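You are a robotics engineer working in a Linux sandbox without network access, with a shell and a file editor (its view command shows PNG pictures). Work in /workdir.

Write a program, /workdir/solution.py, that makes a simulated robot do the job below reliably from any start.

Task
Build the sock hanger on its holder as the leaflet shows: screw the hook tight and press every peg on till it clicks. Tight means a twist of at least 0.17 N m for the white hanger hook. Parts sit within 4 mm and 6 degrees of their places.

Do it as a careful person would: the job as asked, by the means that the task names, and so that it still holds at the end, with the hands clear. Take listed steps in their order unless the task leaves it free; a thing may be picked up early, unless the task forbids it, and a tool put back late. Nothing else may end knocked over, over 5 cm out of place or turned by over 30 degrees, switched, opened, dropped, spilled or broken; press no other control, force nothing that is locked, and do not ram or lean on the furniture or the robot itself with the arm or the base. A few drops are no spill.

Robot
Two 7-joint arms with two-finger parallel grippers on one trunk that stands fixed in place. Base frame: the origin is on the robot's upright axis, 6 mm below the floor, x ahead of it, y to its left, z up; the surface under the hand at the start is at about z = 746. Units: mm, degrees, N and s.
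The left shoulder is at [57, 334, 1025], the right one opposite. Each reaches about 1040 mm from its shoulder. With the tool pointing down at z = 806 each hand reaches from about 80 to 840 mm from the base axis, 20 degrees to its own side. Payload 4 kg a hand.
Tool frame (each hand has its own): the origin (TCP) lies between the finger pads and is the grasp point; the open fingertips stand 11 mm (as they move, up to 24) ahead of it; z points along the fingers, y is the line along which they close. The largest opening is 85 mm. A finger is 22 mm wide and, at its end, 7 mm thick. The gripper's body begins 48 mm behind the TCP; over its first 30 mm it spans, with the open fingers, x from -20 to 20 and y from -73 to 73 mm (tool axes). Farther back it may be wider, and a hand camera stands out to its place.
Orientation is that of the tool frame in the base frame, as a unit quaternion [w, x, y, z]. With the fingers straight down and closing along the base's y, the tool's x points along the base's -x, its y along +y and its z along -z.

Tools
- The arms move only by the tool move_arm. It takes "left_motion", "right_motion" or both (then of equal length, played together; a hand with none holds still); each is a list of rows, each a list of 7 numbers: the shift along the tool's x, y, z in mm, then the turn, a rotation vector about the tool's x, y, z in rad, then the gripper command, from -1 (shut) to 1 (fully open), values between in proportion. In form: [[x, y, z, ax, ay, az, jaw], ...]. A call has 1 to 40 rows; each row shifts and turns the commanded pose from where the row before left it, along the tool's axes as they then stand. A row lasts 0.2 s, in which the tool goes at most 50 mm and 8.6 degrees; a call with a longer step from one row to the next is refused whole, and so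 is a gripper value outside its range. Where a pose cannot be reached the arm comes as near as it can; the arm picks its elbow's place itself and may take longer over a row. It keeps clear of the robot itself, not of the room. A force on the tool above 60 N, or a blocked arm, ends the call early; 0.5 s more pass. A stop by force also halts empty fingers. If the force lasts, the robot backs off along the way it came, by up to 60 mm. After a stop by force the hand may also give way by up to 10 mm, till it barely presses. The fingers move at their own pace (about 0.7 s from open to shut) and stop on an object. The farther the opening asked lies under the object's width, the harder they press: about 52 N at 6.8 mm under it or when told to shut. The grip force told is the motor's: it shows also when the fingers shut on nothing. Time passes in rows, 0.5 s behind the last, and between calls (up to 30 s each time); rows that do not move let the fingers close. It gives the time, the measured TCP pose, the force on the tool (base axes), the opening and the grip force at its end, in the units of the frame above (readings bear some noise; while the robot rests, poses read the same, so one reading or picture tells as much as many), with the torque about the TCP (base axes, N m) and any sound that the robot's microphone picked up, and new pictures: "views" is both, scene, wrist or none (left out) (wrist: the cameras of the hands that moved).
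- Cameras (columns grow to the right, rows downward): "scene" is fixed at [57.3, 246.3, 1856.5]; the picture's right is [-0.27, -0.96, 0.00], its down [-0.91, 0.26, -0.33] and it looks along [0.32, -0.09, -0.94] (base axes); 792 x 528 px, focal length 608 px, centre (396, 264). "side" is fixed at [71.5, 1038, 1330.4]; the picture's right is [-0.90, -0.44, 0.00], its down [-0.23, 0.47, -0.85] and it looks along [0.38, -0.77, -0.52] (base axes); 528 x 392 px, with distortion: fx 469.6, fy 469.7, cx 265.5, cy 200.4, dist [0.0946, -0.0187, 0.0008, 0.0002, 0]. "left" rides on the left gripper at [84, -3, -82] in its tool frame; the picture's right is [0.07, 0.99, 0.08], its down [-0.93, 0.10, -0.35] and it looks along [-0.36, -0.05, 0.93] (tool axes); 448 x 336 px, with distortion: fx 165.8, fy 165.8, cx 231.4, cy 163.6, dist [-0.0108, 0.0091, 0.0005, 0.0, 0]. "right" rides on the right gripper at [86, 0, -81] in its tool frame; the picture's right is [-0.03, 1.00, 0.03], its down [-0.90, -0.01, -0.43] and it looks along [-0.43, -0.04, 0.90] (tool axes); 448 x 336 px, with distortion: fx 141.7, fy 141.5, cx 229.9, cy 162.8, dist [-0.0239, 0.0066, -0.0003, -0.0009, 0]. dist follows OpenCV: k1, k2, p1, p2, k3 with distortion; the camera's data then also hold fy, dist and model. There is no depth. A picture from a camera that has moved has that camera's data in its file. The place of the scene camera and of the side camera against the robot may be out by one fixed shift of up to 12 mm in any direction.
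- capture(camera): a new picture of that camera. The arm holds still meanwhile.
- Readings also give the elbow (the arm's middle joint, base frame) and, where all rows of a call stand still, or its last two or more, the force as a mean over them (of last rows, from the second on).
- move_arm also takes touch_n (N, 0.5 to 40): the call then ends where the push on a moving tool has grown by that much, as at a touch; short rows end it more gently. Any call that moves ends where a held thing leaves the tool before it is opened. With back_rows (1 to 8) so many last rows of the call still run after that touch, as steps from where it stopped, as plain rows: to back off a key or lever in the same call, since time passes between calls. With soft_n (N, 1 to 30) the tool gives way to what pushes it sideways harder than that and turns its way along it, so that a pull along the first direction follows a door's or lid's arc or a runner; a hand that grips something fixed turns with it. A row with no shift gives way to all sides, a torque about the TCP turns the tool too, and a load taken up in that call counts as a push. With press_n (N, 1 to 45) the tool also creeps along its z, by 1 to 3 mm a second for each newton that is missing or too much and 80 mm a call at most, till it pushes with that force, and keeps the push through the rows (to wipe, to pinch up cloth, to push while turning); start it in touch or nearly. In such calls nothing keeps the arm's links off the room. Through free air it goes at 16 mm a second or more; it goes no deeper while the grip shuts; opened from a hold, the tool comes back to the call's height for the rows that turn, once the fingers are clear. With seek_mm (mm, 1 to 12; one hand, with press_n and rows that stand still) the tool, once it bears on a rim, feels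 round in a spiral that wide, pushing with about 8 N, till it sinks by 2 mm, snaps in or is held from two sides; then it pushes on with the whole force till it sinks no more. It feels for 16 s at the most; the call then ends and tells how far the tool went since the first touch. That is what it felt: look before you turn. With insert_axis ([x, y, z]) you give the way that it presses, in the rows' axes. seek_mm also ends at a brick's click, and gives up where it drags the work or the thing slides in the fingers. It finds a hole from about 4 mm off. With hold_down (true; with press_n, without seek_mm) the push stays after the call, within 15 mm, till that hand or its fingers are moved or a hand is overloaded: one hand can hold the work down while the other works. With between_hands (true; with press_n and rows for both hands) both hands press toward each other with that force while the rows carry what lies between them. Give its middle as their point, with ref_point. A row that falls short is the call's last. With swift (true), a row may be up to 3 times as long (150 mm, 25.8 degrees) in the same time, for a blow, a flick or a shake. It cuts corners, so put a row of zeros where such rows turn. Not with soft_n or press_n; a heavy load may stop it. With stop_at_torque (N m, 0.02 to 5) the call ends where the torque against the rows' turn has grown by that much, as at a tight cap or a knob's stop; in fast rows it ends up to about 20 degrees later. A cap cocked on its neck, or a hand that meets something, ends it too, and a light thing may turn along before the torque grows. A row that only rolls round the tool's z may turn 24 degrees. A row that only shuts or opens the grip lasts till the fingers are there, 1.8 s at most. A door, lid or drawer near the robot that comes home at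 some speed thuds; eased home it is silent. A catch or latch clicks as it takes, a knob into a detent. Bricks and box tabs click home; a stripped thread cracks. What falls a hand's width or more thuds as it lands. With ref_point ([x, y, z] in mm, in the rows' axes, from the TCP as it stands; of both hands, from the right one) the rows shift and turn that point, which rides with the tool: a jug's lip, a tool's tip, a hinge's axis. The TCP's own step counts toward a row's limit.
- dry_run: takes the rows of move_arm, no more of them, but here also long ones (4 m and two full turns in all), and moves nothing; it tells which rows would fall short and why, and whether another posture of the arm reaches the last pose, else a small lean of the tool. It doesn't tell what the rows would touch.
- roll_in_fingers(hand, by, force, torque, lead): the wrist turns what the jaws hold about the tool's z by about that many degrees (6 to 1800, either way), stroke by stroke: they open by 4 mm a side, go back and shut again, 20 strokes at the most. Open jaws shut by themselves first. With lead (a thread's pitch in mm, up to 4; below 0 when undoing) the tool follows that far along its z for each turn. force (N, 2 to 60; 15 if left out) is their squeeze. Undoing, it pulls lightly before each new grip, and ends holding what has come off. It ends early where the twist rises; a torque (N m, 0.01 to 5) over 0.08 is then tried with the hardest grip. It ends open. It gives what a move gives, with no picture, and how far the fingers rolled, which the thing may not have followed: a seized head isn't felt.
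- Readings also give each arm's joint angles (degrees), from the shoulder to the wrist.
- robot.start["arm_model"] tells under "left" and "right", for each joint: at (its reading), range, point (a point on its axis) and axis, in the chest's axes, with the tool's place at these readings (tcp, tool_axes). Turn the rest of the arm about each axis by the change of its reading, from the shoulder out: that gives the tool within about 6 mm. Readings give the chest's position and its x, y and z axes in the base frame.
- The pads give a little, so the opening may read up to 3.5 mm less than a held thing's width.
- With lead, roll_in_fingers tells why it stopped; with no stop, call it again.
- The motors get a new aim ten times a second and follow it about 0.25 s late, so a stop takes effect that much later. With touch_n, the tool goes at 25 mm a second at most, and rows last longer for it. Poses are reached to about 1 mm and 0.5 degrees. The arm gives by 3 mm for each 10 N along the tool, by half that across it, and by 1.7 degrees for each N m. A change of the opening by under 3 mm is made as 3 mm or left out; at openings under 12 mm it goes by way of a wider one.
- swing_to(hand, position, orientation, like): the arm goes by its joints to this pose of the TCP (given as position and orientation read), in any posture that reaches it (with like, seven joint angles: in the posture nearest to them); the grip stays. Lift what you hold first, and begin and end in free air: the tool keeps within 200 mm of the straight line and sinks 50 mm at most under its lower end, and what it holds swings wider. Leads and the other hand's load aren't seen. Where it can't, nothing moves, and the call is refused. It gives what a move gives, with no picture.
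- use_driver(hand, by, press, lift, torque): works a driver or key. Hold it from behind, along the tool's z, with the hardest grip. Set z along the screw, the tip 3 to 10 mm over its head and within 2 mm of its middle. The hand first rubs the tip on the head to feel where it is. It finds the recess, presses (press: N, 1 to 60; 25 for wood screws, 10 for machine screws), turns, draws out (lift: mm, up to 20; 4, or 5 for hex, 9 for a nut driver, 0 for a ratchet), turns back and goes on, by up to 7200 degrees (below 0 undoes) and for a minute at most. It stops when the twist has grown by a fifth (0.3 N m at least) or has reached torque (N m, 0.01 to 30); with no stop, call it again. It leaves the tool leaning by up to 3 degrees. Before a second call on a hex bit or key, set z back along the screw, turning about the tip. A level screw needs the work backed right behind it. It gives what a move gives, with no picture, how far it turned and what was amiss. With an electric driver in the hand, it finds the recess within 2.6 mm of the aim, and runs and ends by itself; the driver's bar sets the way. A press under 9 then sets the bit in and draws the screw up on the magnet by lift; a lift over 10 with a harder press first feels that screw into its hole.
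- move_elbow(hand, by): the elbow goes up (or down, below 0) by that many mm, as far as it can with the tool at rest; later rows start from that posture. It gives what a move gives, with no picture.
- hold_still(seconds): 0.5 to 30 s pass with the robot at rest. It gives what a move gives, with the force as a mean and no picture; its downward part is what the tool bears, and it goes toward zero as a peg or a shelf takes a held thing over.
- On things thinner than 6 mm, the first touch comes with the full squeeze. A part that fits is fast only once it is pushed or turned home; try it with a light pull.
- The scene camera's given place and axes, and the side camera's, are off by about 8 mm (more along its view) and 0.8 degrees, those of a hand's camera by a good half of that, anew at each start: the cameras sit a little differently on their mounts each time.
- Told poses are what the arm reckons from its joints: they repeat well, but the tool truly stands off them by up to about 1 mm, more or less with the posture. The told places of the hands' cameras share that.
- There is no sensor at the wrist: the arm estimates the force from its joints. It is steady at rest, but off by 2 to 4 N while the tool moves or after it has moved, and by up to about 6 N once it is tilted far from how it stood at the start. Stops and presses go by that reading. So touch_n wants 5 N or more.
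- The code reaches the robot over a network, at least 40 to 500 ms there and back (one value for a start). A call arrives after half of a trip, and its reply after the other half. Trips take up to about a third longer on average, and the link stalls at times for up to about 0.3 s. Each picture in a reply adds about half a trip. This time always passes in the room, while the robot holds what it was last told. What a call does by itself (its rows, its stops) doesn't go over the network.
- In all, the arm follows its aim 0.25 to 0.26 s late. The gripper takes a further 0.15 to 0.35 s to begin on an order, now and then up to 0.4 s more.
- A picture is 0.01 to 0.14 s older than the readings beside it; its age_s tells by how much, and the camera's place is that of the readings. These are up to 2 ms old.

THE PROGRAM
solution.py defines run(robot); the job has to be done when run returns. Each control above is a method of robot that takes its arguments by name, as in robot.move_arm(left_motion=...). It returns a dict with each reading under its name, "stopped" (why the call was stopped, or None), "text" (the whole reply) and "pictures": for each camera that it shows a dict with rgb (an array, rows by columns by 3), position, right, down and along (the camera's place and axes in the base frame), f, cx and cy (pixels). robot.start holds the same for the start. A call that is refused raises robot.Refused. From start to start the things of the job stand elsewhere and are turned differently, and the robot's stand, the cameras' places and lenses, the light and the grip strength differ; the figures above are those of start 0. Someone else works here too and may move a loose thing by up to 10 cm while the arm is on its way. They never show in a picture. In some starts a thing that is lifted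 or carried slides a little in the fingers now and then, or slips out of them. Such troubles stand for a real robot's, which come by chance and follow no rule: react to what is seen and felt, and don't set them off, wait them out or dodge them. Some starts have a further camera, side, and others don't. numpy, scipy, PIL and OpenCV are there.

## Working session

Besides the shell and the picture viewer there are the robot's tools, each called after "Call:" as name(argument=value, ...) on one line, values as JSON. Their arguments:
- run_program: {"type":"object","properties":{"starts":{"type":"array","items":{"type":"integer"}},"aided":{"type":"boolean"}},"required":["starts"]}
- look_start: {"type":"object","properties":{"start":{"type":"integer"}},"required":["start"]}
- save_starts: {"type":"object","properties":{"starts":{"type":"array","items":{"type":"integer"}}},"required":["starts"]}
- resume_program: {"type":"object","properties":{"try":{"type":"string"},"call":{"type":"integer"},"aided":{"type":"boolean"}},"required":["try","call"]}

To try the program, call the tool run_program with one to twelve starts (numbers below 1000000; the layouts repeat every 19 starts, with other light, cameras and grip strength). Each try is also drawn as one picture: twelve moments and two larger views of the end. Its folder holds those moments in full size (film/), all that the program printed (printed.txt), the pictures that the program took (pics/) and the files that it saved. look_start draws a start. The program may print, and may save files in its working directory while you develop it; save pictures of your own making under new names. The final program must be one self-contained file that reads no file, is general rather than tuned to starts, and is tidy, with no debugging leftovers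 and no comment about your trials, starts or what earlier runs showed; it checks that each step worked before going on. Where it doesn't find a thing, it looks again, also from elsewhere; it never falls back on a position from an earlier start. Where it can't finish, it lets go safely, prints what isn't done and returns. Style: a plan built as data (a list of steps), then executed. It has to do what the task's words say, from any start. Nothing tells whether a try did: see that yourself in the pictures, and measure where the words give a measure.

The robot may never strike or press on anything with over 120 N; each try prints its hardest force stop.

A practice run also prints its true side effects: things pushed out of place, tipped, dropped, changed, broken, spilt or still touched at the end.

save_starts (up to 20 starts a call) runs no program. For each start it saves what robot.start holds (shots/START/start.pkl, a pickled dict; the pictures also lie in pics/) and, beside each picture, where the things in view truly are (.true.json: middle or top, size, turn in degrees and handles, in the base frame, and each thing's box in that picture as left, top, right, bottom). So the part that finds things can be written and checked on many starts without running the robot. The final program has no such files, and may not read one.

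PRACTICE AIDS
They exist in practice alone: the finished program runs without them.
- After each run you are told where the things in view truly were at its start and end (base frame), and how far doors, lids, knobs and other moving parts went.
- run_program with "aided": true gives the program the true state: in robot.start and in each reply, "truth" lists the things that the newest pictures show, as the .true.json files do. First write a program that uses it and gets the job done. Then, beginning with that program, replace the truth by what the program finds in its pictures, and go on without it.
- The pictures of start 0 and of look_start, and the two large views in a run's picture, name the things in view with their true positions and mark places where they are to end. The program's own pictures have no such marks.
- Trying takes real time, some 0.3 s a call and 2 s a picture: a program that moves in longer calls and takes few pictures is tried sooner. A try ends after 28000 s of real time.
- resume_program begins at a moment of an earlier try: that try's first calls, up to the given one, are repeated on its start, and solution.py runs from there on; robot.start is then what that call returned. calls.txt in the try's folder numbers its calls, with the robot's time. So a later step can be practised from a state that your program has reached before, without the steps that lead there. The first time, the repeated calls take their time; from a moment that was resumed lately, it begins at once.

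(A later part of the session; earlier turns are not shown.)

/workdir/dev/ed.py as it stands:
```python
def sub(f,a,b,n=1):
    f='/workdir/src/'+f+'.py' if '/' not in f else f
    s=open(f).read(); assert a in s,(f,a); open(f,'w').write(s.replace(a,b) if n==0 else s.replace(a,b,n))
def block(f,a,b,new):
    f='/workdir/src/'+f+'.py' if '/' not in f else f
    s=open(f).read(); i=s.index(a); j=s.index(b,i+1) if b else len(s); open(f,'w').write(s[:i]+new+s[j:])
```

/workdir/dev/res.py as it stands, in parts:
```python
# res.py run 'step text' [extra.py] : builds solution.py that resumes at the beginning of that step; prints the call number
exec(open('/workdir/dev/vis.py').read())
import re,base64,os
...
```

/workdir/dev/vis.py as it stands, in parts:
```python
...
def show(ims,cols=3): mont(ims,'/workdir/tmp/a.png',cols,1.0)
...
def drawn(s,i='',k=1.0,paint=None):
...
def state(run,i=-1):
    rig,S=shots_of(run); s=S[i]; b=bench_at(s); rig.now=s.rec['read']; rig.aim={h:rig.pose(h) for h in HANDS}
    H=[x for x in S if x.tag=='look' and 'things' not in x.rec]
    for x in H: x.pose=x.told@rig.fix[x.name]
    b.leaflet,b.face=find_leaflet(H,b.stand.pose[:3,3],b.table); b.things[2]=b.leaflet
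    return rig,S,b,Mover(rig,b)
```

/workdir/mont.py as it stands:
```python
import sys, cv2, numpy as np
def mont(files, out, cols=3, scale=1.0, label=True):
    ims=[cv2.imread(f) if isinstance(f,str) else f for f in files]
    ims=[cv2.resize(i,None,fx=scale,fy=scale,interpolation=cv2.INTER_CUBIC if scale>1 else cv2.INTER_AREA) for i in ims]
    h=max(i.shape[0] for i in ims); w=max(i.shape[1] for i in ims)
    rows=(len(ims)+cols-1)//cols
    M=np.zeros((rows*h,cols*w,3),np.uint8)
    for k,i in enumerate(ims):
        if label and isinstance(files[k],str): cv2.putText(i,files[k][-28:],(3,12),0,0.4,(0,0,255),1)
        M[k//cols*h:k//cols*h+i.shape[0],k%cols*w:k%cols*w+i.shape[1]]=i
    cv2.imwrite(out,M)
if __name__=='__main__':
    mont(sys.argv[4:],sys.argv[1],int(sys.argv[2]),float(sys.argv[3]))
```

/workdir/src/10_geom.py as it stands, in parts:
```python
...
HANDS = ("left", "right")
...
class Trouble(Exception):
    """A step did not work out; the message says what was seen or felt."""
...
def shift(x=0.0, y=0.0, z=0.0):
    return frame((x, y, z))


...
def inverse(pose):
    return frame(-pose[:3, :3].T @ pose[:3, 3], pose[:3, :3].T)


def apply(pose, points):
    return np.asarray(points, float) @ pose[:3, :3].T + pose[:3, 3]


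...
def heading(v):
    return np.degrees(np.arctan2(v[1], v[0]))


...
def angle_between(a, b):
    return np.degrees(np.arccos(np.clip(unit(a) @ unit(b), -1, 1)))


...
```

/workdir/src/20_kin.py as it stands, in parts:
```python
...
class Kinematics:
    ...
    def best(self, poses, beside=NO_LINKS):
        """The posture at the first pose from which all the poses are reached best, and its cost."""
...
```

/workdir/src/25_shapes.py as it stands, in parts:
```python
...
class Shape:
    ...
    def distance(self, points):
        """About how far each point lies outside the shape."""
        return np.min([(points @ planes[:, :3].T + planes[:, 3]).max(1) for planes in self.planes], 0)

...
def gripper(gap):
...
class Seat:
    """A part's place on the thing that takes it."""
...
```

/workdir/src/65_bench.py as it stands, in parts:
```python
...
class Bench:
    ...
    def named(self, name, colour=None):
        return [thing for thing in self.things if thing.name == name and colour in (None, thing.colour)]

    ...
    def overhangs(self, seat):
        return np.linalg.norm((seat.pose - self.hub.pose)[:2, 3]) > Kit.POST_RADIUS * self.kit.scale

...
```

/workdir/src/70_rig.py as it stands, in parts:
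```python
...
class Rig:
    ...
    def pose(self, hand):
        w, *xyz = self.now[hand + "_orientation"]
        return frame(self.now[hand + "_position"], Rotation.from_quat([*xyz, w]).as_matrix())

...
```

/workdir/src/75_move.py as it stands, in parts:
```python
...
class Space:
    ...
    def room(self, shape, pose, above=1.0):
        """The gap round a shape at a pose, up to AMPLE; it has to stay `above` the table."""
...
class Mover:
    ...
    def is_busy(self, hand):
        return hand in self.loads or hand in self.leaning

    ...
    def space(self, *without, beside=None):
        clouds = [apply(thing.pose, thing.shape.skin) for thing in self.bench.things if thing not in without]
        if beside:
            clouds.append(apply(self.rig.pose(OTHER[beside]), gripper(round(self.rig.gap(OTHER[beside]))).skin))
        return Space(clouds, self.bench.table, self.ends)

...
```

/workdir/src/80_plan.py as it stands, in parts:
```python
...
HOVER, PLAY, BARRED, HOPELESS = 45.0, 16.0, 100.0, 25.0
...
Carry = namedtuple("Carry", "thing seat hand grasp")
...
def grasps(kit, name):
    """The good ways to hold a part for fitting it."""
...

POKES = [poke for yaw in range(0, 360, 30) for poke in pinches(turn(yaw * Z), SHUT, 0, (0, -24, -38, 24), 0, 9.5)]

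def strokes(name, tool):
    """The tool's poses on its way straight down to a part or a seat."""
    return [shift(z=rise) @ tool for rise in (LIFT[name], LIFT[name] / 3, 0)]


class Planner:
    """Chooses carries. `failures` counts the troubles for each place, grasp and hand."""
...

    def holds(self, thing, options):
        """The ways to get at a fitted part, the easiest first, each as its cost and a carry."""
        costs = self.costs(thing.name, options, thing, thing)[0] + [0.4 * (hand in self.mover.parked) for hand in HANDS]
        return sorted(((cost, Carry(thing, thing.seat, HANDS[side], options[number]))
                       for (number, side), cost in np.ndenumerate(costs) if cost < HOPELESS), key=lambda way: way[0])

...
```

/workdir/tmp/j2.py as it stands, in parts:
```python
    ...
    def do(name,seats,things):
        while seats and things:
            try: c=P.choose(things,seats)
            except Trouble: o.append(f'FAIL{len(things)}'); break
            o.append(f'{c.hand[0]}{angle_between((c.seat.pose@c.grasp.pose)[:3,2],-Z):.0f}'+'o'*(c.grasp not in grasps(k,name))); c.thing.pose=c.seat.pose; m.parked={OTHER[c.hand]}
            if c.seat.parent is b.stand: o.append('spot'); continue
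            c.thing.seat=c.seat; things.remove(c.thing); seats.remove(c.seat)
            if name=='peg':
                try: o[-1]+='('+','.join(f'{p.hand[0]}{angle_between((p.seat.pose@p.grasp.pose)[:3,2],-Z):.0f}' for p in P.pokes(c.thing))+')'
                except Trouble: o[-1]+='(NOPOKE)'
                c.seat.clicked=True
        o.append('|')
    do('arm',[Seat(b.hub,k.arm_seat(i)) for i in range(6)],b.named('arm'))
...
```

Call:
resume_program(try="021_start28", call=869, aided=true)

```text
start 28: the program ran to its end; ended at 1916 s after 17 calls; force stops 0; side effects: none; picture: runs/023_start28/film.png
truly, at the start (base frame, mm): teal hanger arm middle [387.0, 174.0, 746.0], turned -9.0 degrees; teal hanger arm middle [408.0, 397.0, 746.0], turned 152.0 degrees; teal hanger arm middle [249.0, 352.0, 746.0], turned 103.0 degrees; teal hanger arm middle [286.0, 98.0, 746.0], turned 175.0 degrees; teal hanger arm middle [559.0, -44.0, 746.0], turned -93.0 degrees; teal hanger arm middle [551.0, 134.0, 746.0], turned -115.0 degrees; white hanger hook middle [362.0, 270.0, 768.0], turned -14.0 degrees; pink sock peg middle [562.0, -231.0, 784.0], turned -128.0 degrees; pink sock peg middle [360.0, -373.0, 784.0], turned -58.0 degrees; pink sock peg middle [302.0, -283.0, 784.0], turned -58.0 degrees; pink sock peg middle [331.0, -328.0, 784.0], turned -58.0 degrees; pink sock peg middle [286.0, -357.0, 784.0], turned -58.0 degrees; pink sock peg middle [314.0, -402.0, 784.0], turned -58.0 degrees; yellow sock peg middle [257.0, -311.0, 784.0], turned -58.0 degrees; yellow sock peg middle [530.0, -273.0, 784.0], turned -128.0 degrees; yellow sock peg middle [497.0, -316.0, 784.0], turned -128.0 degrees
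truly, at the end (base frame, mm): teal hanger arm middle [481.0, -91.0, 841.0], turned -30.0 degrees; teal hanger arm middle [480.0, -5.0, 841.0], turned 30.0 degrees; teal hanger arm middle [406.0, 37.0, 841.0], turned 90.0 degrees; teal hanger arm middle [331.0, -6.0, 841.0], turned 150.0 degrees; teal hanger arm middle [407.0, -135.0, 841.0], turned -90.0 degrees; teal hanger arm middle [332.0, -93.0, 841.0], turned -150.0 degrees; white hanger hook middle [406.0, -49.0, 908.0], turned -64.0 degrees; pink sock peg middle [402.0, -146.0, 814.0], turned -89.0 degrees; pink sock peg middle [411.0, 48.0, 814.0], turned 90.0 degrees; pink sock peg middle [324.0, 4.0, 814.0], turned 150.0 degrees; pink sock peg middle [320.0, -93.0, 814.0], turned -151.0 degrees; pink sock peg middle [488.0, -102.0, 814.0], turned -30.0 degrees; pink sock peg middle [493.0, -4.0, 814.0], turned 30.0 degrees; yellow sock peg middle [528.0, -125.0, 814.0], turned -31.0 degrees; yellow sock peg middle [401.0, -193.0, 814.0], turned -89.0 degrees; yellow sock peg middle [412.0, 95.0, 814.0], turned 95.0 degrees
The [413.0, 96.0, 814.0] 95.0 2 arm [407.0, 38.0, 841.0] 89.0 2 [-0.04, 0.05, -0.01] 36.1
The [412.0, 96.0, 814.0] 96.0 0 arm [406.0, 38.0, 841.0] 90.0 0 [0.02, 0.17, -0.09] 20.4
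The [415.0, 95.0, 814.0] 93.0 0 arm [407.0, 38.0, 841.0] 88.0 0 [-0.24, -0.11, 0.38] 20.4
The [414.0, 95.0, 814.0] 93.0 1 arm [407.0, 38.0, 841.0] 88.0 1 [-0.28, -0.04, 0.54] 20.4
The [411.0, 95.0, 814.0] 95.0 0 arm [405.0, 37.0, 841.0] 90.0 0 [-0.11, 0.02, 0.45] 20.4
The [412.0, 95.0, 814.0] 95.0 0 arm [406.0, 37.0, 841.0] 90.0 0 [-0.07, 0.09, -0.09] 36.7
The hanger is built.
```

```bash
cd /workdir
for r in runs/01[5-7]*; do grep -B1 -A0 "seek_mm" $r/out.txt | tr -d ',' | grep -v "^--" | sed 's/.*err//; s/Tz.*gap/gap/; s/touch_n.*/=>/; s/press_n.*row//' | cut -c1-50 | paste - - | cut -c1-110; done
```

```text
 [0.4 0.0 7.4] 0.3 F[-1.2 1.7 2.2] gap 8.3 =>	 [-1.8 -2.2 -2.6] 1.9 F[1.9 1.4 1.2] gap 8.3  5 (l
 [0.6 0.5 23.0] 0.2 F[-0.5 0.4 -0.6] gap 8.0 =>	 [1.0 -1.5 -20.8] 0.5 F[-0.9 1.5 -0.6] gap 8.0  5 
 [0.0 0.6 23.9] 0.6 F[-0.7 1.1 1.1] gap 8.0 =>	 [-2.1 -2.1 -21.3] 0.4 F[-0.8 2.6 1.1] gap 8.0  5 
 [0.2 -0.3 23.5] 0.8 F[0.8 1.4 -0.8] gap 8.1 =>	 [0.5 4.5 -22.1] 0.4 F[-0.3 0.3 0.6] gap 8.1  5 (l
 [0.4 0.0 25.6] 0.5 F[-1.6 1.5 2.5] gap 8.8 =>	 [-2.0 2.1 -23.6] 0.0 F[0.0 -0.2 0.5] gap 8.8  5 (
 [-0.0 -0.1 25.9] 0.6 F[-1.0 0.0 1.2] gap 8.8 =>	 [-2.6 -0.7 -23.5] 0.8 F[-0.2 0.8 0.7] gap 8.8  5 
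 [-0.7 -0.2 24.0] 0.4 F[2.0 0.9 0.5] gap 8.0 =>	 [3.2 -0.2 -22.5] 0.9 F[1.0 -0.2 0.4] gap 8.0  5 (
 [-0.3 0.4 24.1] 0.5 F[-0.8 3.1 0.8] gap 8.1 =>	 [-1.1 -2.7 -21.1] 0.6 F[2.6 6.0 7.9] gap 8.1 pres
 [0.8 -0.3 24.8] 0.6 F[-0.3 0.0 0.1] gap 8.4 =>	 [0.1 4.1 -22.7] 1.1 F[0.2 -0.6 -0.6] gap 8.4  5 (
 [0.5 -0.1 9.7] 0.3 F[-1.0 2.1 -2.1] gap 12.3 =>	 [0.5 0.3 -5.7] 0.6 F[-2.0 1.2 -2.5] gap 12.3  5 (
 [-0.1 -0.3 9.9] 0.3 F[-2.1 1.7 -1.5] gap 12.3 =>	 [-1.3 -0.1 -6.3] 0.5 F[-1.2 2.1 -1.0] gap 12.3  5
 [0.1 0.2 9.2] 0.4 F[0.8 0.2 1.9] gap 18.8 =>	 [0.2 -0.4 -6.8] 0.4 F[0.9 0.8 2.2] gap 18.8  5 (l
 [0.4 -0.3 24.5] 0.4 F[0.3 2.2 1.5] gap 8.4 =>	 [3.3 -0.2 -22.2] 4.4 F[0.8 4.2 7.9] gap 8.7 press
 [0.3 -0.3 11.6] 0.3 F[-1.9 0.1 0.4] gap 8.4 =>	 [1.4 -3.1 -3.4] 3.2 F[-4.4 6.9 5.6] gap 8.4 press
 [-0.4 0.1 11.5] 0.2 F[-2.5 -0.1 1.2] gap 8.4 =>	 [-1.2 -5.6 -3.8] 1.6 F[1.5 4.2 8.2] gap 8.4 press
 [-0.2 -0.4 11.1] 0.3 F[-1.5 -0.2 0.5] gap 8.4 =>	 [-0.6 -1.9 -3.8] 1.5 F[-0.2 5.9 7.7] gap 8.4 pres
 [-0.2 0.1 24.0] 0.1 F[-0.8 0.3 2.9] gap 8.1 =>	 [0.7 2.5 -21.9] 0.3 F[-0.2 -2.0 1.8] gap 8.1  5 (
 [1.1 0.6 24.6] 0.4 F[-0.4 -2.2 1.8] gap 8.4 =>	 [-3.8 -1.1 -22.6] 0.5 F[0.3 -0.9 -0.4] gap 8.4  5
 [0.5 0.7 23.5] 0.3 F[1.4 -1.7 0.2] gap 8.4 =>	 [-2.3 -3.9 -21.5] 3.9 F[1.9 -0.6 10.1] gap 8.4 pr
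 [0.4 -0.4 10.5] 0.4 F[-0.6 0.5 2.1] gap 20.4 =>	 [-0.2 -0.5 -6.1] 0.7 F[-1.8 -0.1 -0.1] gap 20.4  
 [0.2 0.4 9.6] 0.2 F[1.4 -1.4 0.2] gap 20.4 =>	 [-0.5 -0.7 -6.2] 0.3 F[0.5 0.6 0.4] gap 20.4  5 (
 [0.0 0.1 8.7] 0.1 F[1.8 -1.5 -3.3] gap 20.4 =>	 [-2.2 -1.8 -5.5] 1.7 F[3.8 -1.0 1.9] gap 20.4  5 
 [0.9 -0.5 10.5] 0.5 F[-1.6 0.8 2.2] gap 19.9 =>	 [-0.1 0.3 -7.7] 0.2 F[-0.5 1.5 1.6] gap 19.9  5 (
```

```bash
cd /workdir && python - <<'E'
import sys; sys.path.insert(0,'/workdir/dev')
from ed import *
block('80_plan','    def holds(self',None,'''    def hold(self, things, options):
        """The easiest way for a free hand to get at one of these fitted parts."""
        mover = self.mover
        costs = np.array([self.costs(thing.name, options, thing, thing)[0] for thing in things])
        costs += [0.4 * (hand in mover.parked) + BARRED * mover.is_busy(hand) for hand in HANDS]
        which, number, side = np.unravel_index(costs.argmin(), costs.shape)
        if costs.min() >= HOPELESS:
            raise Trouble(f"no free hand can get at a fitted {things[0].name}")
        return Carry(things[which], things[which].seat, HANDS[side], options[number])
''')
sub('80_plan','(0, -24, -38, 24), 0, 9.5)','(0, -24, -38, -52, 24), 0, 9.5)')
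f='/workdir/tmp/j2.py'
block(f,"            if name=='peg':","        o.append('|')","""            if name=='peg' and b.overhangs(c.seat):
                rig.now[c.hand+'_joint angles']=m.best(c.hand,strokes('peg',c.seat.pose@c.grasp.pose))[0]; m.leaning={c.hand}
                try:
                    p=P.hold([t for t in b.named('peg') if t.seat and t.pose[:3,0]@c.seat.pose[:3,0]<0],POKES)
                    o[-1]+=f'({angle_between((p.seat.pose@p.grasp.pose)[:3,2],-Z):.0f} {m.best(p.hand,[p.seat.pose@p.grasp.pose])[1]:.1f})'
                except Trouble: o[-1]+='(NO)'
                m.leaning=set()
            else: o.pop()
""")
E
export OMP_NUM_THREADS=1; (timeout 570 python tmp/j2.py 0 > tmp/o0.txt 2>&1 &  timeout 570 python tmp/j2.py 1 > tmp/o1.txt 2>&1; wait); cat tmp/o0.txt tmp/o1.txt | cut -c1-260
```

```text
0 44s | | | r0(0 1.7) r0(0 0.1) r0(0 0.1) l0(0 0.0) l0(24 0.0) l0(0 0.0) |
2 46s | | | r0(0 0.3) r12(0 1.0) r0(24 0.8) r0(38 0.8) r0(24 0.3) l12(24 0.4) |
4 44s | | | r12(38 1.3) r0(0 1.0) r0(0 0.0) r0(0 0.0) l0(0 0.0) l0(0 0.1) |
6 45s | | | r0(0 1.4) r0(52 0.5) r0(24 0.3) r0(0 0.0) r0(0 0.0) r0(0 0.0) |
8 42s | | | r0(0 0.9) r12(24 0.7) r0(24 1.5) r12(0 0.8) r0(0 0.0) r0(0 0.0) |
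10 44s | | | r12(24 0.7) r0(52 0.8) r0(0 0.0) r0(0 0.0) r0(0 0.0) l0(0 0.2) |
12 43s | | | l0(24 0.7) l0(0 0.5) l0(24 0.2) l0(0 0.2) l0(0 0.3) r0(0 0.0) |
14 36s | | | r12(24 0.7) r24(24 0.4) r12(0 0.0) r24(24 0.6) r0(0 0.4) l0(0 0.0) |
16 44s | | | l0(0 0.4) l0(0 0.1) l0(24 0.8) l0(0 0.0) r0(0 0.0) r0(0 0.0) |
18 42s | | | l0(0 0.2) l12(24 0.4) l0(0 1.1) l0(0 0.1) l0(38 1.7) r0(0 0.0) |
1 39s | | | l24(24 0.6) l12(0 0.8) l24(24 0.6) l24(24 0.4) r12(0 0.5) r0(0 0.0) |
3 44s | | | r0(0 1.5) r0(0 0.1) r0(0 0.2) l0(0 0.2) l0(0 0.0) l0(24 0.6) |
5 46s | | | r0(0 0.2) r0(0 1.2) r0(24 0.8) r0(38 0.1) r0(0 0.1) r0(24 0.0) |
7 43s | | | r0(38 1.3) r0(24 0.9) r12(0 0.4) r0(0 0.1) r0(0 0.0) l0(0 0.3) |
9 44s | | | r12(0 0.6) r0(0 1.5) r0(38 0.5) r0(0 0.8) r0(0 0.0) l0(0 0.0) |
11 42s | | | r0(38 1.5) r0(0 1.4) r0(0 0.0) r0(0 0.0) l12(0 0.7) l0(0 0.0) |
13 37s | | | l24(0 0.3) l12(NO) l0(0 1.0) l0(0 1.1) r24(24 0.4) r0(0 0.0) |
15 44s | | | l0(0 1.0) l0(0 0.0) l0(52 0.1) l0(0 0.0) l0(0 1.2) r0(0 0.0) |
17 45s | FAIL1 | | r0(52 0.6) r0(0 1.3) l0(0 0.1) l0(24 0.6) l0(24 0.7) l0(24 0.9) |
```

```bash
cd /workdir && cat > tmp/n2.py <<'E'
exec(open('dev/vis.py').read())
rig,S,b,m=state('021_start22',47); s=S[47]; tool=shift(z=-45+3.7)@s.tool
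h=b.named('hook')[0]; print(heading(h.pose[:3,0]),[t for t in s.rec['truth'] if 'hook' in t['name']]); print(inverse(b.hub.pose)@tool)
g=gripper(24)
for t in b.things:
    P=apply(inverse(tool)@t.pose,t.shape.skin); d=g.distance(P)
    if d.min()<15: print(t.name,d.min(),P[d.argmin()])
rig,S,b,m=state('021_start28',60); 
for a in b.named('arm'): a.seat=Seat(b.hub,inverse(b.hub.pose)@a.pose)
m.parked={'right'}; P=Planner(m); c=P.hold([b.named('arm')[1]],grasps(b.kit,'arm'))
for i in (1,3):
    c=P.hold([b.named('arm')[i]],grasps(b.kit,'arm')); tool=c.thing.pose@c.grasp.pose
    print(c.hand,inverse(b.hub.pose)@tool,m.best(c.hand,[shift(z=45)@tool,tool]),[m.space().room(gripper(24),shift(z=z)@tool) for z in (0,20,45,80,115,150,185,220)])
show([drawn(s,47,1.5)],1)
E
OMP_NUM_THREADS=1 python tmp/n2.py
```

```text
101.37409072565599 [{'name': 'white hanger hook', 'centre': [403.0, 132.0, 900.0], 'size': [69.0, 69.0, 104.0], 'yaw': -78.0, 'tilt': 0, 'foot_top_z': [848.0, 952.0]}]
[[ -0.47   0.88  -0.   -31.5 ]
 [  0.88   0.47  -0.    60.92]
 [ -0.    -0.    -1.     9.98]
 [  0.     0.     0.     1.  ]]
arm 8.156154587661522 [-18.36  -3.84  14.26]
hook 11.471557348109542 [-48.58  16.03 -68.89]
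left [[-0.91  0.04 -0.41 72.4 ]
 [ 0.03  1.    0.02 -1.55]
 [ 0.41  0.   -0.91  7.53]
 [ 0.    0.    0.    1.  ]] (array([ 28.5 ,  46.6 ,  -0.  ,  66.91, -20.05,  80.92, 129.38]), np.float64(0.0)) [np.float64(6.930498873766055), np.float64(8.271019107864248), 25.0, 25.0, 25.0, 25.0, 25.0, 25.0]
left [[  0.49   0.85   0.22 -43.71]
 [  0.77  -0.53   0.34 -71.71]
 [  0.41   0.    -0.91   7.53]
 [  0.     0.     0.     1.  ]] (array([  59.85,   60.89,    0.  ,   36.58,   12.86,  102.84, -147.13]), np.float64(0.0)) [np.float64(7.999193922083748), np.float64(8.350490649976535), 25.0, 25.0, 25.0, 25.0, 25.0, 25.0]
```

```bash
cd /workdir; wc -l src/*.py; cat src/80_plan.py
```

```text
   87 src/10_geom.py
  115 src/20_kin.py
  186 src/25_shapes.py
  115 src/30_pic.py
  146 src/40_fit.py
   90 src/50_holder.py
   61 src/55_leaflet.py
   98 src/60_find.py
  156 src/65_bench.py
  111 src/70_rig.py
  151 src/75_move.py
  165 src/80_plan.py
  291 src/85_work.py
  209 src/90_job.py
 1981 total


# ---------------------------------------------------------------- choosing part, hand, grasp and seat

HOVER, PLAY, BARRED, HOPELESS = 45.0, 16.0, 100.0, 25.0
LIFT = {"arm": 50.0, "hook": 50.0, "peg": 100.0}
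Carry = namedtuple("Carry", "thing seat hand grasp")


class Grasp:
    """The tool's pose against a part, the width between the fingers there, and how awkward it is."""

    def __init__(self, pose, width, cost):
        self.pose, self.width, self.cost = pose, width, cost
        self.opening = width + PLAY if width else SHUT


def pinches(at, width, cost, tilts, beyond=None, aside=0.0):
    """Grasps that close along the y axis of `at` and lean about it, with the camera on its +x side.

    The tips reach `beyond` its origin, which lies `aside` of their middle; or else they reach down to its level.
    """
    found = []
    for tilt in tilts:
        depth = -11 * np.tan(np.radians(abs(tilt))) if beyond is None else beyond
        pose = at @ turn(tilt * Y) @ shift(-aside * np.sign(tilt), 0, finger_tip(width) - depth) @ FINGERS_DOWN
        found.append(Grasp(pose, width, cost + (tilt / 40) ** 2 + max(tilt, 0) / 40))
    return found


def clear_of(shape, found):
    return [grasp for grasp in found if gripper(round(grasp.width + 4)).distance(apply(inverse(grasp.pose), shape.skin)).min() > 0]


@lru_cache(maxsize=None)
def grasps(kit, name):
    """The good ways to hold a part for fitting it."""
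    size, tilts, found = kit.scale, (0, -12, -24, -36, -48, -58, 12, 24, 36), []
    for side in (0, 180):
        if name == "arm":
            for x, cost in ((42, 0), (54, 0.3), (101, 2)):
                found += pinches(upright((x * size, 0, 3), side), 8 * size, cost + (180 - side) / 200, tilts)
        elif name == "peg":
            found += pinches(upright((0, -3.6 * size, -7.5 * size), side), 20.2 * size, side / 900, tilts, 7.5 * size)
            found += pinches(upright((0, 0, -12.5 * size), side + 90), 13 * size, 1.0, (0, -12, -24, -34, 12, 24))
        else:
            for angle in range(-84, 85, 12):
                wire = shift(z=Kit.RING_HEIGHT * size) @ turn(angle * Y) @ shift(z=Kit.RING_RADIUS * size)
                hidden = angle < -12 if side == 0 else angle > 12
                found += pinches(wire @ turn(side * Z), 2 * Kit.WIRE * size, (angle / 80) ** 2 + 3 * hidden, [0], 13.5)
    return clear_of(getattr(kit, name), found)


@lru_cache(maxsize=None)
def odd_grasps(kit, name):
    """Further ways, for a part that lies on another face or in a tight place."""
    size, found = kit.scale, []
    for side in (0, 180):
        if name == "arm":
            for roll, width in ((90, 12.5), (180, 8), (270, 12.5)):
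                at = shift(101 * size, 0, 6.25 * size) @ turn(roll * X) @ upright(-2 * Z, side)
                found += pinches(at, width * size, 1, (0, -40, -55, 40))
        elif name == "peg":
            found += pinches(upright(-7.5 * size * Z, side + 90), 13 * size, 1, (-36, -48, -60, 36, 48, 60), 2.5, -7.5)
            for quarter in (0, 90):
                found += pinches(upright((0, -12.3 * size, -72 * size), side + quarter), 11 * size, -3, (-90, 90), 2.5)
        else:
            for quarter in (0, 90):
                found += pinches(upright(16 * size * Z, side + quarter), 28.6 * size, 0, (-50, -70, -90, 50, 70, 90), 5)
    return clear_of(getattr(kit, name), found)


POKES = [poke for yaw in range(0, 360, 30) for poke in pinches(turn(yaw * Z), SHUT, 0, (0, -24, -38, -52, 24), 0, 9.5)]


def strokes(name, tool):
    """The tool's poses on its way straight down to a part or a seat."""
    return [shift(z=rise) @ tool for rise in (LIFT[name], LIFT[name] / 3, 0)]


class Planner:
    """Chooses carries. `failures` counts the troubles for each place, grasp and hand."""

    def __init__(self, mover):
        self.mover, self.bench, self.failures = mover, mover.bench, Counter()

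    def costs(self, name, options, place, *without):
        """For each grasp and hand: how awkward it is at a part or seat, and the wrist's roll there."""
        space = self.mover.space(*without)
        costs, rolls = np.full((len(options), 2), BARRED), np.zeros((len(options), 2))
        for number, grasp in enumerate(options):
            path = strokes(name, place.pose @ grasp.pose)
            _, lopsided, upward, _ = path[-1][2]
            if upward > 0.05 or abs(lopsided) > 0.35:
                continue
            for side, hand in enumerate(HANDS):
                posture, cost = self.mover.best(hand, path[::2])
                costs[number, side], rolls[number, side] = min(cost + 1.5 * self.failures[place, grasp, hand], BARRED), posture[6]
            if costs[number].min() < BARRED:
                room = min([space.room(gripper(round(grasp.opening)), pose) for pose in path]
                           + [space.room(gripper(round(grasp.width)), path[-1])])
                costs[number] += grasp.cost + max(0, 7 - room) / 4 + (room < 1) * HOPELESS + 1 + upward
        return costs, rolls

    def seat_costs(self, name, options, seat, *without):
        """The same at a seat; the good grasps of a peg are known to clear the arm."""
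        known_clear = [seat.parent] if name == "peg" and options is grasps(self.bench.kit, name) else []
        return self.costs(name, options, seat, *known_clear, *without)

    def choose(self, things, seats):
        """The next carry, such that the other things can still reach the other seats."""
        name, mover = things[0].name, self.mover
        options = grasps(self.bench.kit, name)
        if fallen := [thing for thing in things if thing.pose[2, 2] < 0.9 and name != "hook"]:
            return self.detour(fallen[0], seats)
        picks = np.array([self.costs(name, options, thing, thing) for thing in things])[:, None]
        puts = np.array([self.seat_costs(name, options, seat, *[thing for thing in things if apart(thing.pose, seat.pose)[0] < 30])
                         for seat in seats])[None]
        costs = (picks + puts)[:, :, 0] + np.abs(picks - puts)[:, :, 1] / 300 + [0.4 * (hand in mover.parked) for hand in HANDS]
        least = costs.min((2, 3))
        pairs = [pair for pair in zip(*linear_sum_assignment(least ** 1.5)) if least[pair] < HOPELESS]
        if not pairs:
            return self.detour(things[least.min(1).argmin()], seats)

        def carry(pair):
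            number, side = np.unravel_index(costs[pair].argmin(), costs[pair].shape)
            return Carry(things[pair[0]], seats[pair[1]], HANDS[side], options[number])

        def turn_in_line(pair):
            """Parts on or under the hanger go first, then those of the hand that is at work, the awkward ones first."""
            thing = things[pair[0]]
            reach = np.linalg.norm(apply(thing.pose, thing.shape.core)[:, :2] - self.bench.hub.pose[:2, 3], axis=1).min()
            return min(reach, 200 if name == "arm" else 150), carry(pair).hand in mover.parked, -least[pair]

        return carry(min(pairs, key=turn_in_line))

    def detour(self, thing, seats):
        """A carry for a thing that lies awkwardly: to a seat if some grasp allows it, or else to where it will lie better."""
        name, kit = thing.name, self.bench.kit
        good, odd = grasps(kit, name), odd_grasps(kit, name)
        here = self.costs(name, good + odd, thing, thing)[0]
        places, onward = list(seats), np.zeros(len(seats))
        there = np.array([np.vstack([self.seat_costs(name, options, seat, thing)[0] for options in (good, odd)]) for seat in seats])
        if here.min() < HOPELESS <= (here + there).min():
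            spots = self.bench.spots(thing)
            places, onward = places + spots, np.r_[onward, [BARRED] * len(spots)]
            there = np.vstack([there, [self.costs(name, good + odd, spot, thing)[0] for spot in spots]])
            hops = (there[:, None] + there).min((2, 3))
            for _ in range(2):
                onward = np.minimum(onward, (np.where(hops < HOPELESS, hops + 8, BARRED) + onward).min(1))
        costs = np.where(here + there < HOPELESS, here + there, BARRED) + onward[:, None, None]
        place, number, side = np.unravel_index(costs.argmin(), costs.shape)
        if costs.min() >= BARRED:
            raise Trouble(f"no hand can take the loose {name} to a free seat")
        return Carry(thing, places[place], HANDS[side], (good + odd)[number])

    def hold(self, things, options):
        """The easiest way for a free hand to get at one of these fitted parts."""
        mover = self.mover
        costs = np.array([self.costs(thing.name, options, thing, thing)[0] for thing in things])
        costs += [0.4 * (hand in mover.parked) + BARRED * mover.is_busy(hand) for hand in HANDS]
        which, number, side = np.unravel_index(costs.argmin(), costs.shape)
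        if costs.min() >= HOPELESS:
            raise Trouble(f"no free hand can get at a fitted {things[0].name}")
        return Carry(things[which], things[which].seat, HANDS[side], options[number])
```

```bash
cd /workdir; cat src/85_work.py
```

```text
# ---------------------------------------------------------------- taking, fitting, pressing and screwing

ABOVE = {"arm": 30.0, "hook": 15.0, "peg": 14.0}
ENTERED = {"arm": 2.0, "hook": 4.0, "peg": 5.0}
SLIDING = [1.5, 1.5, 0.2, 0.3, 2, 0.5]
STEADYING, NOT_TIPPING, PRESSING = 10.0, 16.0, 48.0
TWIST, PITCH = 0.27, 3.0


class Fitter:
    """The hands' work on one part at a time. `source` is where the part in the hand was taken from."""

    def __init__(self, mover):
        self.mover, self.rig, self.bench, self.source = mover, mover.rig, mover.bench, None

    def hover(self, carry):
        """Go to just above a grasp; gives the picture from there."""
        tool = carry.thing.pose @ carry.grasp.pose
        self.rig.grip(carry.hand, carry.grasp.opening)
        self.mover.approach(carry.hand, shift(z=HOVER) @ tool, tool)
        return self.rig.capture(carry.hand)

    def confirm(self, thing, shot):
        """Measure a loose thing in a close picture."""
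        bench, before, count = self.bench, thing.pose, len(self.bench.things)
        views = bench.views([shot], thing)
        sureness = rating(thing, views, LYING, [6, 4, 2.5, 1.5])
        swapped = Thing(thing.name, thing.shape, thing.colour, upright(thing.middle, 180) @ shift(*-thing.middle) @ thing.pose)
        if thing.name == "arm" and (other := rating(swapped, views, LYING, [6, 4, 2.5, 1.5])) > sureness:
            thing.pose, sureness = swapped.pose, other
        changed = max(apart(before, thing.pose)) > 6
        if sureness < (0.8 if changed else 0.45):
            bench.forget(thing)
        bench.forget_moved(shot, thing)
        if changed or len(bench.things) < count:
            raise Trouble(f"the {thing.name} or a thing near it is not where it was seen")

    def seize(self, carry):
        """Go down to a grasp and shut the fingers; gives the tool's pose."""
        rig, hand, tool = self.rig, carry.hand, carry.thing.pose @ carry.grasp.pose
        self.mover.line(hand, shift(z=HOVER - 12) @ tool, tool, step=5, rest=1, touch_n=9)
        rig.grip(hand, SHUT)
        if abs(rig.gap(hand) - carry.grasp.width) > 2.5:
            raise Trouble(f"the fingers shut to {rig.gap(hand):.1f} mm, which is not the {carry.thing.name}'s width")
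        return tool

    def pick(self, carry):
        thing, hand = carry.thing, carry.hand
        self.confirm(thing, self.hover(carry))
        tool = self.seize(carry)
        self.source = self.bench.spot(thing.pose)
        self.mover.loads[hand] = thing, inverse(self.rig.pose(hand)) @ thing.pose
        self.mover.line(hand, shift(z=25) @ tool, step=7)
        self.mover.line(hand, shift(z=LIFT[thing.name]) @ tool, step=30)

    def load_pose(self, hand):
        return self.rig.pose(hand) @ self.mover.loads[hand][1]

    def tool_for(self, hand, pose):
        """The tool's pose that puts its load at a pose."""
        return pose @ inverse(self.mover.loads[hand][1])

    def sight_load(self, hand):
        """See how the part sits in the fingers; if it seems to have slid, the other hand looks too. Gives the picture."""
        rig, bench, (thing, held) = self.rig, self.bench, self.mover.loads[hand]
        if rig.gap(hand) < 2:
            raise Trouble(f"the {thing.name} has left the fingers")
        shot = rig.capture(hand)
        thing.pose, pads = shot.tool @ held, shot.tool @ shift(z=17)
        pose, share = refine(thing, bench.views([shot], thing), SLIDING, [8, 5, 3, 2, 1.5], pads)
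        if (share < 0.4 or max(apart(pose, thing.pose)) > 1.8) and (sides := self.side_views(OTHER[hand], thing, pads[:3, 1])):
            thing.pose, _ = refine(thing, bench.views(sides, thing), [4, 0.5, 4, 0.5, 5, 0.5], [9, 6, 4, 2.5], pads)
            pose, share = refine(thing, bench.views(sides + [shot], thing), [1.5, 1, 1.5, 0.5, 2, 0.5], [3, 2, 1.5], pads)
            self.mover.park(OTHER[hand])
        else:
            pose = between(thing.pose, pose, 0.6)
        if share > 0.3:
            self.mover.loads[hand] = thing, inverse(shot.tool) @ pose
        return shot

    def side_views(self, hand, thing, axis):
        """Two pictures of a thing from the side, as nearly along an axis as the hand gets."""
        home, shots = unit((self.rig.arms[hand].shoulder - thing.middle) * [1, 1, 0]), []
        self.rig.grip(hand, OPEN)
        for way in sorted(circle(1, 0, 12), key=lambda way: -abs(way @ axis) - way @ home)[:6]:
            if len(shots) < 2:
                shots += self.mover.look(hand, thing.middle, 240, wrap(heading(way) - heading(home)), 55 * way)
        return shots

    def sight(self, thing, shots):
        """Where the hub or a fitted arm lies as these pictures have it, or None if they don't show it."""
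        bench = self.bench

        def features(shot, pose):
            if thing is bench.hub:
                return [hub_edges(shot, pose, bench.kit)]
            return [(*outline(shot, placed(pose, thing.shape.solids)), thing.colour)]

        pose, spreads, reaches = thing.pose, [1, 1, 1], [5, 3, 2, 1.5]
        if thing.name == "arm":
            pose, spreads, reaches = bench.swivel(0, 0, bench.skew(thing)) @ thing.seat.pose, [1, 1, 2], [9] + reaches
        values, share = adjust(features, lambda values: bench.swivel(*values) @ pose, spreads, bench.views(shots, thing), reaches)
        if share < 0.45:
            return None
        if thing.name == "arm":
            bench.displace(thing, bench.swivel(*values) @ pose @ inverse(thing.pose))
        return bench.swivel(*values) @ pose

    def sight_seat(self, seat, shot):
        pose = None if seat.parent is self.bench.stand else self.sight(seat.parent, [shot])
        return seat.pose if pose is None else pose @ seat.offset

    def bring(self, carry):
        """Take the part to just over its seat; a peg's body has to pass beside the arm."""
        mover, hand, name, seat = self.mover, carry.hand, carry.thing.name, carry.seat.pose
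        mover.approach(hand, *strokes(name, self.tool_for(hand, seat)))
        if carry.seat.parent is self.bench.stand:
            return
        if name == "peg":
            if abs(carry.grasp.pose[1, 1]) < 0.5:
                self.sight_load(hand)
            mover.line(hand, *(self.tool_for(hand, seat @ shift(0, -5, rise)) for rise in (90, 24)), step=12)
        mover.line(hand, self.tool_for(hand, shift(z=ABOVE[name]) @ seat), step=10, rest=2)

    def lower(self, carry, seat):
        """Let the part down into its seat, feeling for it if need be; tells whether it has gone in."""
        rig, hand, name = self.rig, carry.hand, carry.thing.name
        idle = rig.force(hand)[2]

        def rise():
            return (self.load_pose(hand) - seat)[2, 3]

        rig.move(hand, [self.tool_for(hand, shift(z=z) @ seat) for z in (max(rise(), ABOVE[name]) - 2, -5)], step=2, touch_n=6)
        if rise() > ENTERED[name] and not rig.clicked():
            rig.stay(hand, 5, press_n=10, seek_mm=4, insert_axis=(-rig.aim[hand][2, :3]).tolist())
        entered = rig.clicked() or -3.5 < rise() < ENTERED[name]
        for _ in range(4):
            if (excess := rig.force(hand)[2] - idle) > 3.5:
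                rig.shift(hand, excess / 3 * Z)
        return entered

    def press(self, hand, most):
        """Push down bit by bit, yielding sideways, till it clicks or takes `most` newtons; gives the shift that ends the push."""
        rig = self.rig
        start, idle, sent = rig.pose(hand), rig.force(hand), np.zeros(3)
        for _ in range(30):
            force, moved = rig.force(hand) - idle, (rig.pose(hand) - start)[:3, 3]
            if rig.clicked() or force[2] + 4 > most or moved[2] < -3:
                break
            step = np.r_[force[:2] / 3 - moved[:2] / 2, -2]
            sent += step
            if rig.shift(hand, step):
                return np.zeros(3)
        return moved - sent

    def press_held(self, hand, seat):
        """With a peg on its pin: set it straight, bring the arm over its post, and press as hard as the hanger bears."""
        rig, bench = self.rig, self.bench
        back = bench.swivel(0, 0, -bench.skew(seat.parent))
        pose = back @ frame(self.load_pose(hand)[:3, 3], seat.pose[:3, :3])
        if max(apart(pose, self.load_pose(hand))) > 1.5:
            rig.move(hand, [self.tool_for(hand, pose)], step=1.5, angle=1.5, touch_n=10)
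            bench.displace(seat.parent, back)
        rig.shift(hand, self.press(hand, NOT_TIPPING if bench.overhangs(seat) else PRESSING))

    def place(self, carry):
        """Put the part that the hand holds into its seat, or down on a spot."""
        rig, hand, thing = self.rig, carry.hand, carry.thing
        self.bring(carry)
        over = rig.aim[hand]
        rig.sounds.clear()
        for _ in range(3):
            if self.lower(carry, self.sight_seat(carry.seat, self.sight_load(hand))):
                break
            self.mover.line(hand, shift(z=(over - rig.aim[hand])[2, 3]) @ rig.aim[hand], over, step=4, rest=2)
        else:
            raise Trouble(f"the {thing.name} does not go in")
        if carry.seat.parent.name == "arm" and not rig.clicked():
            self.press_held(hand, carry.seat)
        thing.pose = self.load_pose(hand)
        self.let_go(hand)
        if carry.seat.parent is not self.bench.stand:
            thing.seat, carry.seat.clicked = carry.seat, rig.clicked()
            self.check(thing, rig.capture(hand))

    def let_go(self, hand):
        rig = self.rig
        self.mover.loads.pop(hand, None)
        self.mover.leaning.discard(hand)
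        if rig.opening[hand] == SHUT and rig.gap(hand) > 2:
            rig.grip(hand, min(rig.gap(hand) + PLAY, OPEN))
        rig.move(hand, [shift(z=rise) @ rig.aim[hand] for rise in (4, 12, HOVER)], step=15, rest=2)

    def check(self, thing, shot):
        """See that a part sits in its seat; a click is proof enough."""
        seat = thing.seat
        if thing.name == "peg":
            self.sight(seat.parent, [shot])
        if not seat.clicked:
            if rating(thing, self.bench.views([shot], thing), [1, 1, 1, 1, 1, 2], [5, 3, 2, 1.5]) < 0.45:
                self.bench.forget(thing)
                raise Trouble(f"the {thing.name} is not seen in its seat")
            if not thing.sits_in(seat):
                self.bench.forget(thing)
                raise Trouble("the {} seems {:.1f} mm and {:.0f} degrees off its seat".format(thing.name, *apart(thing.pose, seat.pose)))
        if thing.name != "hook":
            thing.pose = seat.pose

    def press_home(self, pokes):
        """Press the last of the pegs with shut fingers till it clicks, the other one being held down."""
        rig, peg, releases = self.rig, pokes[-1].thing, []
        for poke in pokes:
            hand = poke.hand
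            self.check(poke.thing, self.hover(poke))
            tool = poke.thing.pose @ poke.grasp.pose
            self.mover.line(hand, shift(z=12) @ tool, step=10, rest=1)
            rig.sounds.clear()
            self.mover.leaning.add(hand)
            rig.move(hand, [shift(z=-7) @ tool], step=2, touch_n=6)
            if abs((rig.pose(hand) - tool)[2, 3] - 0.5) > 5:
                raise Trouble("the fingers did not meet the peg's cap at its height")
            releases.insert(0, (hand, self.press(hand, PRESSING if poke.thing is peg else STEADYING)))
        for hand, release in releases:
            rig.shift(hand, release)
            self.let_go(hand)
        peg.seat.clicked = rig.clicked()
        if not peg.seat.clicked:
            raise Trouble("the peg does not click")

    def square(self, carry):
        """Take hold of a fitted arm and set it back over its post."""
        self.sight(carry.thing, [self.hover(carry)])
        tool, back = self.seize(carry), self.bench.swivel(0, 0, -self.bench.skew(carry.thing))
        self.rig.move(carry.hand, [shift(z=1.5) @ tool, shift(z=1.5) @ back @ tool, back @ tool], step=1.5, rest=1, touch_n=12)
        self.bench.displace(carry.thing, back)
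        self.let_go(carry.hand)

    def screw(self, hook):
        """Turn the hook home stroke by stroke, slowly toward the end, so that the hub does not turn along."""
        rig, mover, size = self.rig, self.mover, self.bench.kit.scale
        top = shift(z=(Kit.RING_HEIGHT + Kit.RING_RADIUS) * size + 11) @ FINGERS_DOWN
        hub = self.bench.hub.pose[:3, 3]

        def height():
            return max(hook.pose[2, 3] - hub[2], 0)

        def tool(angle, rise=0.0):
            return upright(hub + (height() + rise) * Z, angle) @ top

        def ease(hand):
            """The cost of a hand's work, and the tool's yaw at which its wrist is not rolled."""
            level = heading(hub - rig.arms[hand].shoulder)
            return mover.best(hand, [tool(level, 35), tool(level)])[1] + 0.4 * (hand in mover.parked), level, hand

        _, level, hand = min(map(ease, HANDS))
        rig.grip(hand, 30)
        firm, limit = 0, TWIST + 0.05
        for _ in range(10):
            yaw = level + 35 + wrap(heading(hook.pose[:3, 0]) - level - 35, 180)
            mover.approach(hand, tool(yaw, 35), tool(yaw))
            mover.line(hand, tool(yaw), step=5, rest=1, touch_n=9)
            for _ in range(20):
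                turned, twist = self.twist(hand, yaw - level + 90, limit, height() > 4.5 * size)
                yaw, hook.pose = yaw - turned, hook.pose @ upright(-turned / 360 * PITCH * Z, -turned)
                firm = (firm if turned < 12 else 0) + (twist > TWIST)
                limit = min(limit + 0.04 * (turned < 12 and twist <= TWIST), 2 * TWIST)
                if firm == 2 or yaw < level - 85:
                    break
            mover.line(hand, tool(yaw, 35))
            if firm == 2:
                break
        if firm < 2 or height() > 3.5:
            raise Trouble("the hook does not come down tight")
        hook.pose[2, 3] = hub[2]

    def twist(self, hand, angle, limit, briskly):
        """Grip the hook, turn it and let go; tells how far it went and the twist that was let off at the end."""
        rig = self.rig
        rig.grip(hand, SHUT)
        if abs(rig.gap(hand) - 2 * Kit.WIRE * self.bench.kit.scale) > 2.5:
            raise Trouble("the fingers did not find the hook")
        start, angle = rig.pose(hand), angle if briskly else min(angle, 36)
        path = [rig.aim[hand] @ upright(part / 360 * PITCH * Z, part) for part in (angle / 3, 2 * angle / 3, angle)]
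        rig.move(hand, path, angle=6 if briskly else 1, stop_at_torque=float(max(limit, 0.4 * briskly)))
        rig.stay(hand, 3)
        turned, twist = (heading((inverse(start) @ rig.pose(hand))[:3, 0]) + 20) % 360 - 20, rig.twist(hand)
        rig.grip(hand, 30)
        rig.stay(hand, 3)
        return turned, twist - rig.twist(hand)
```

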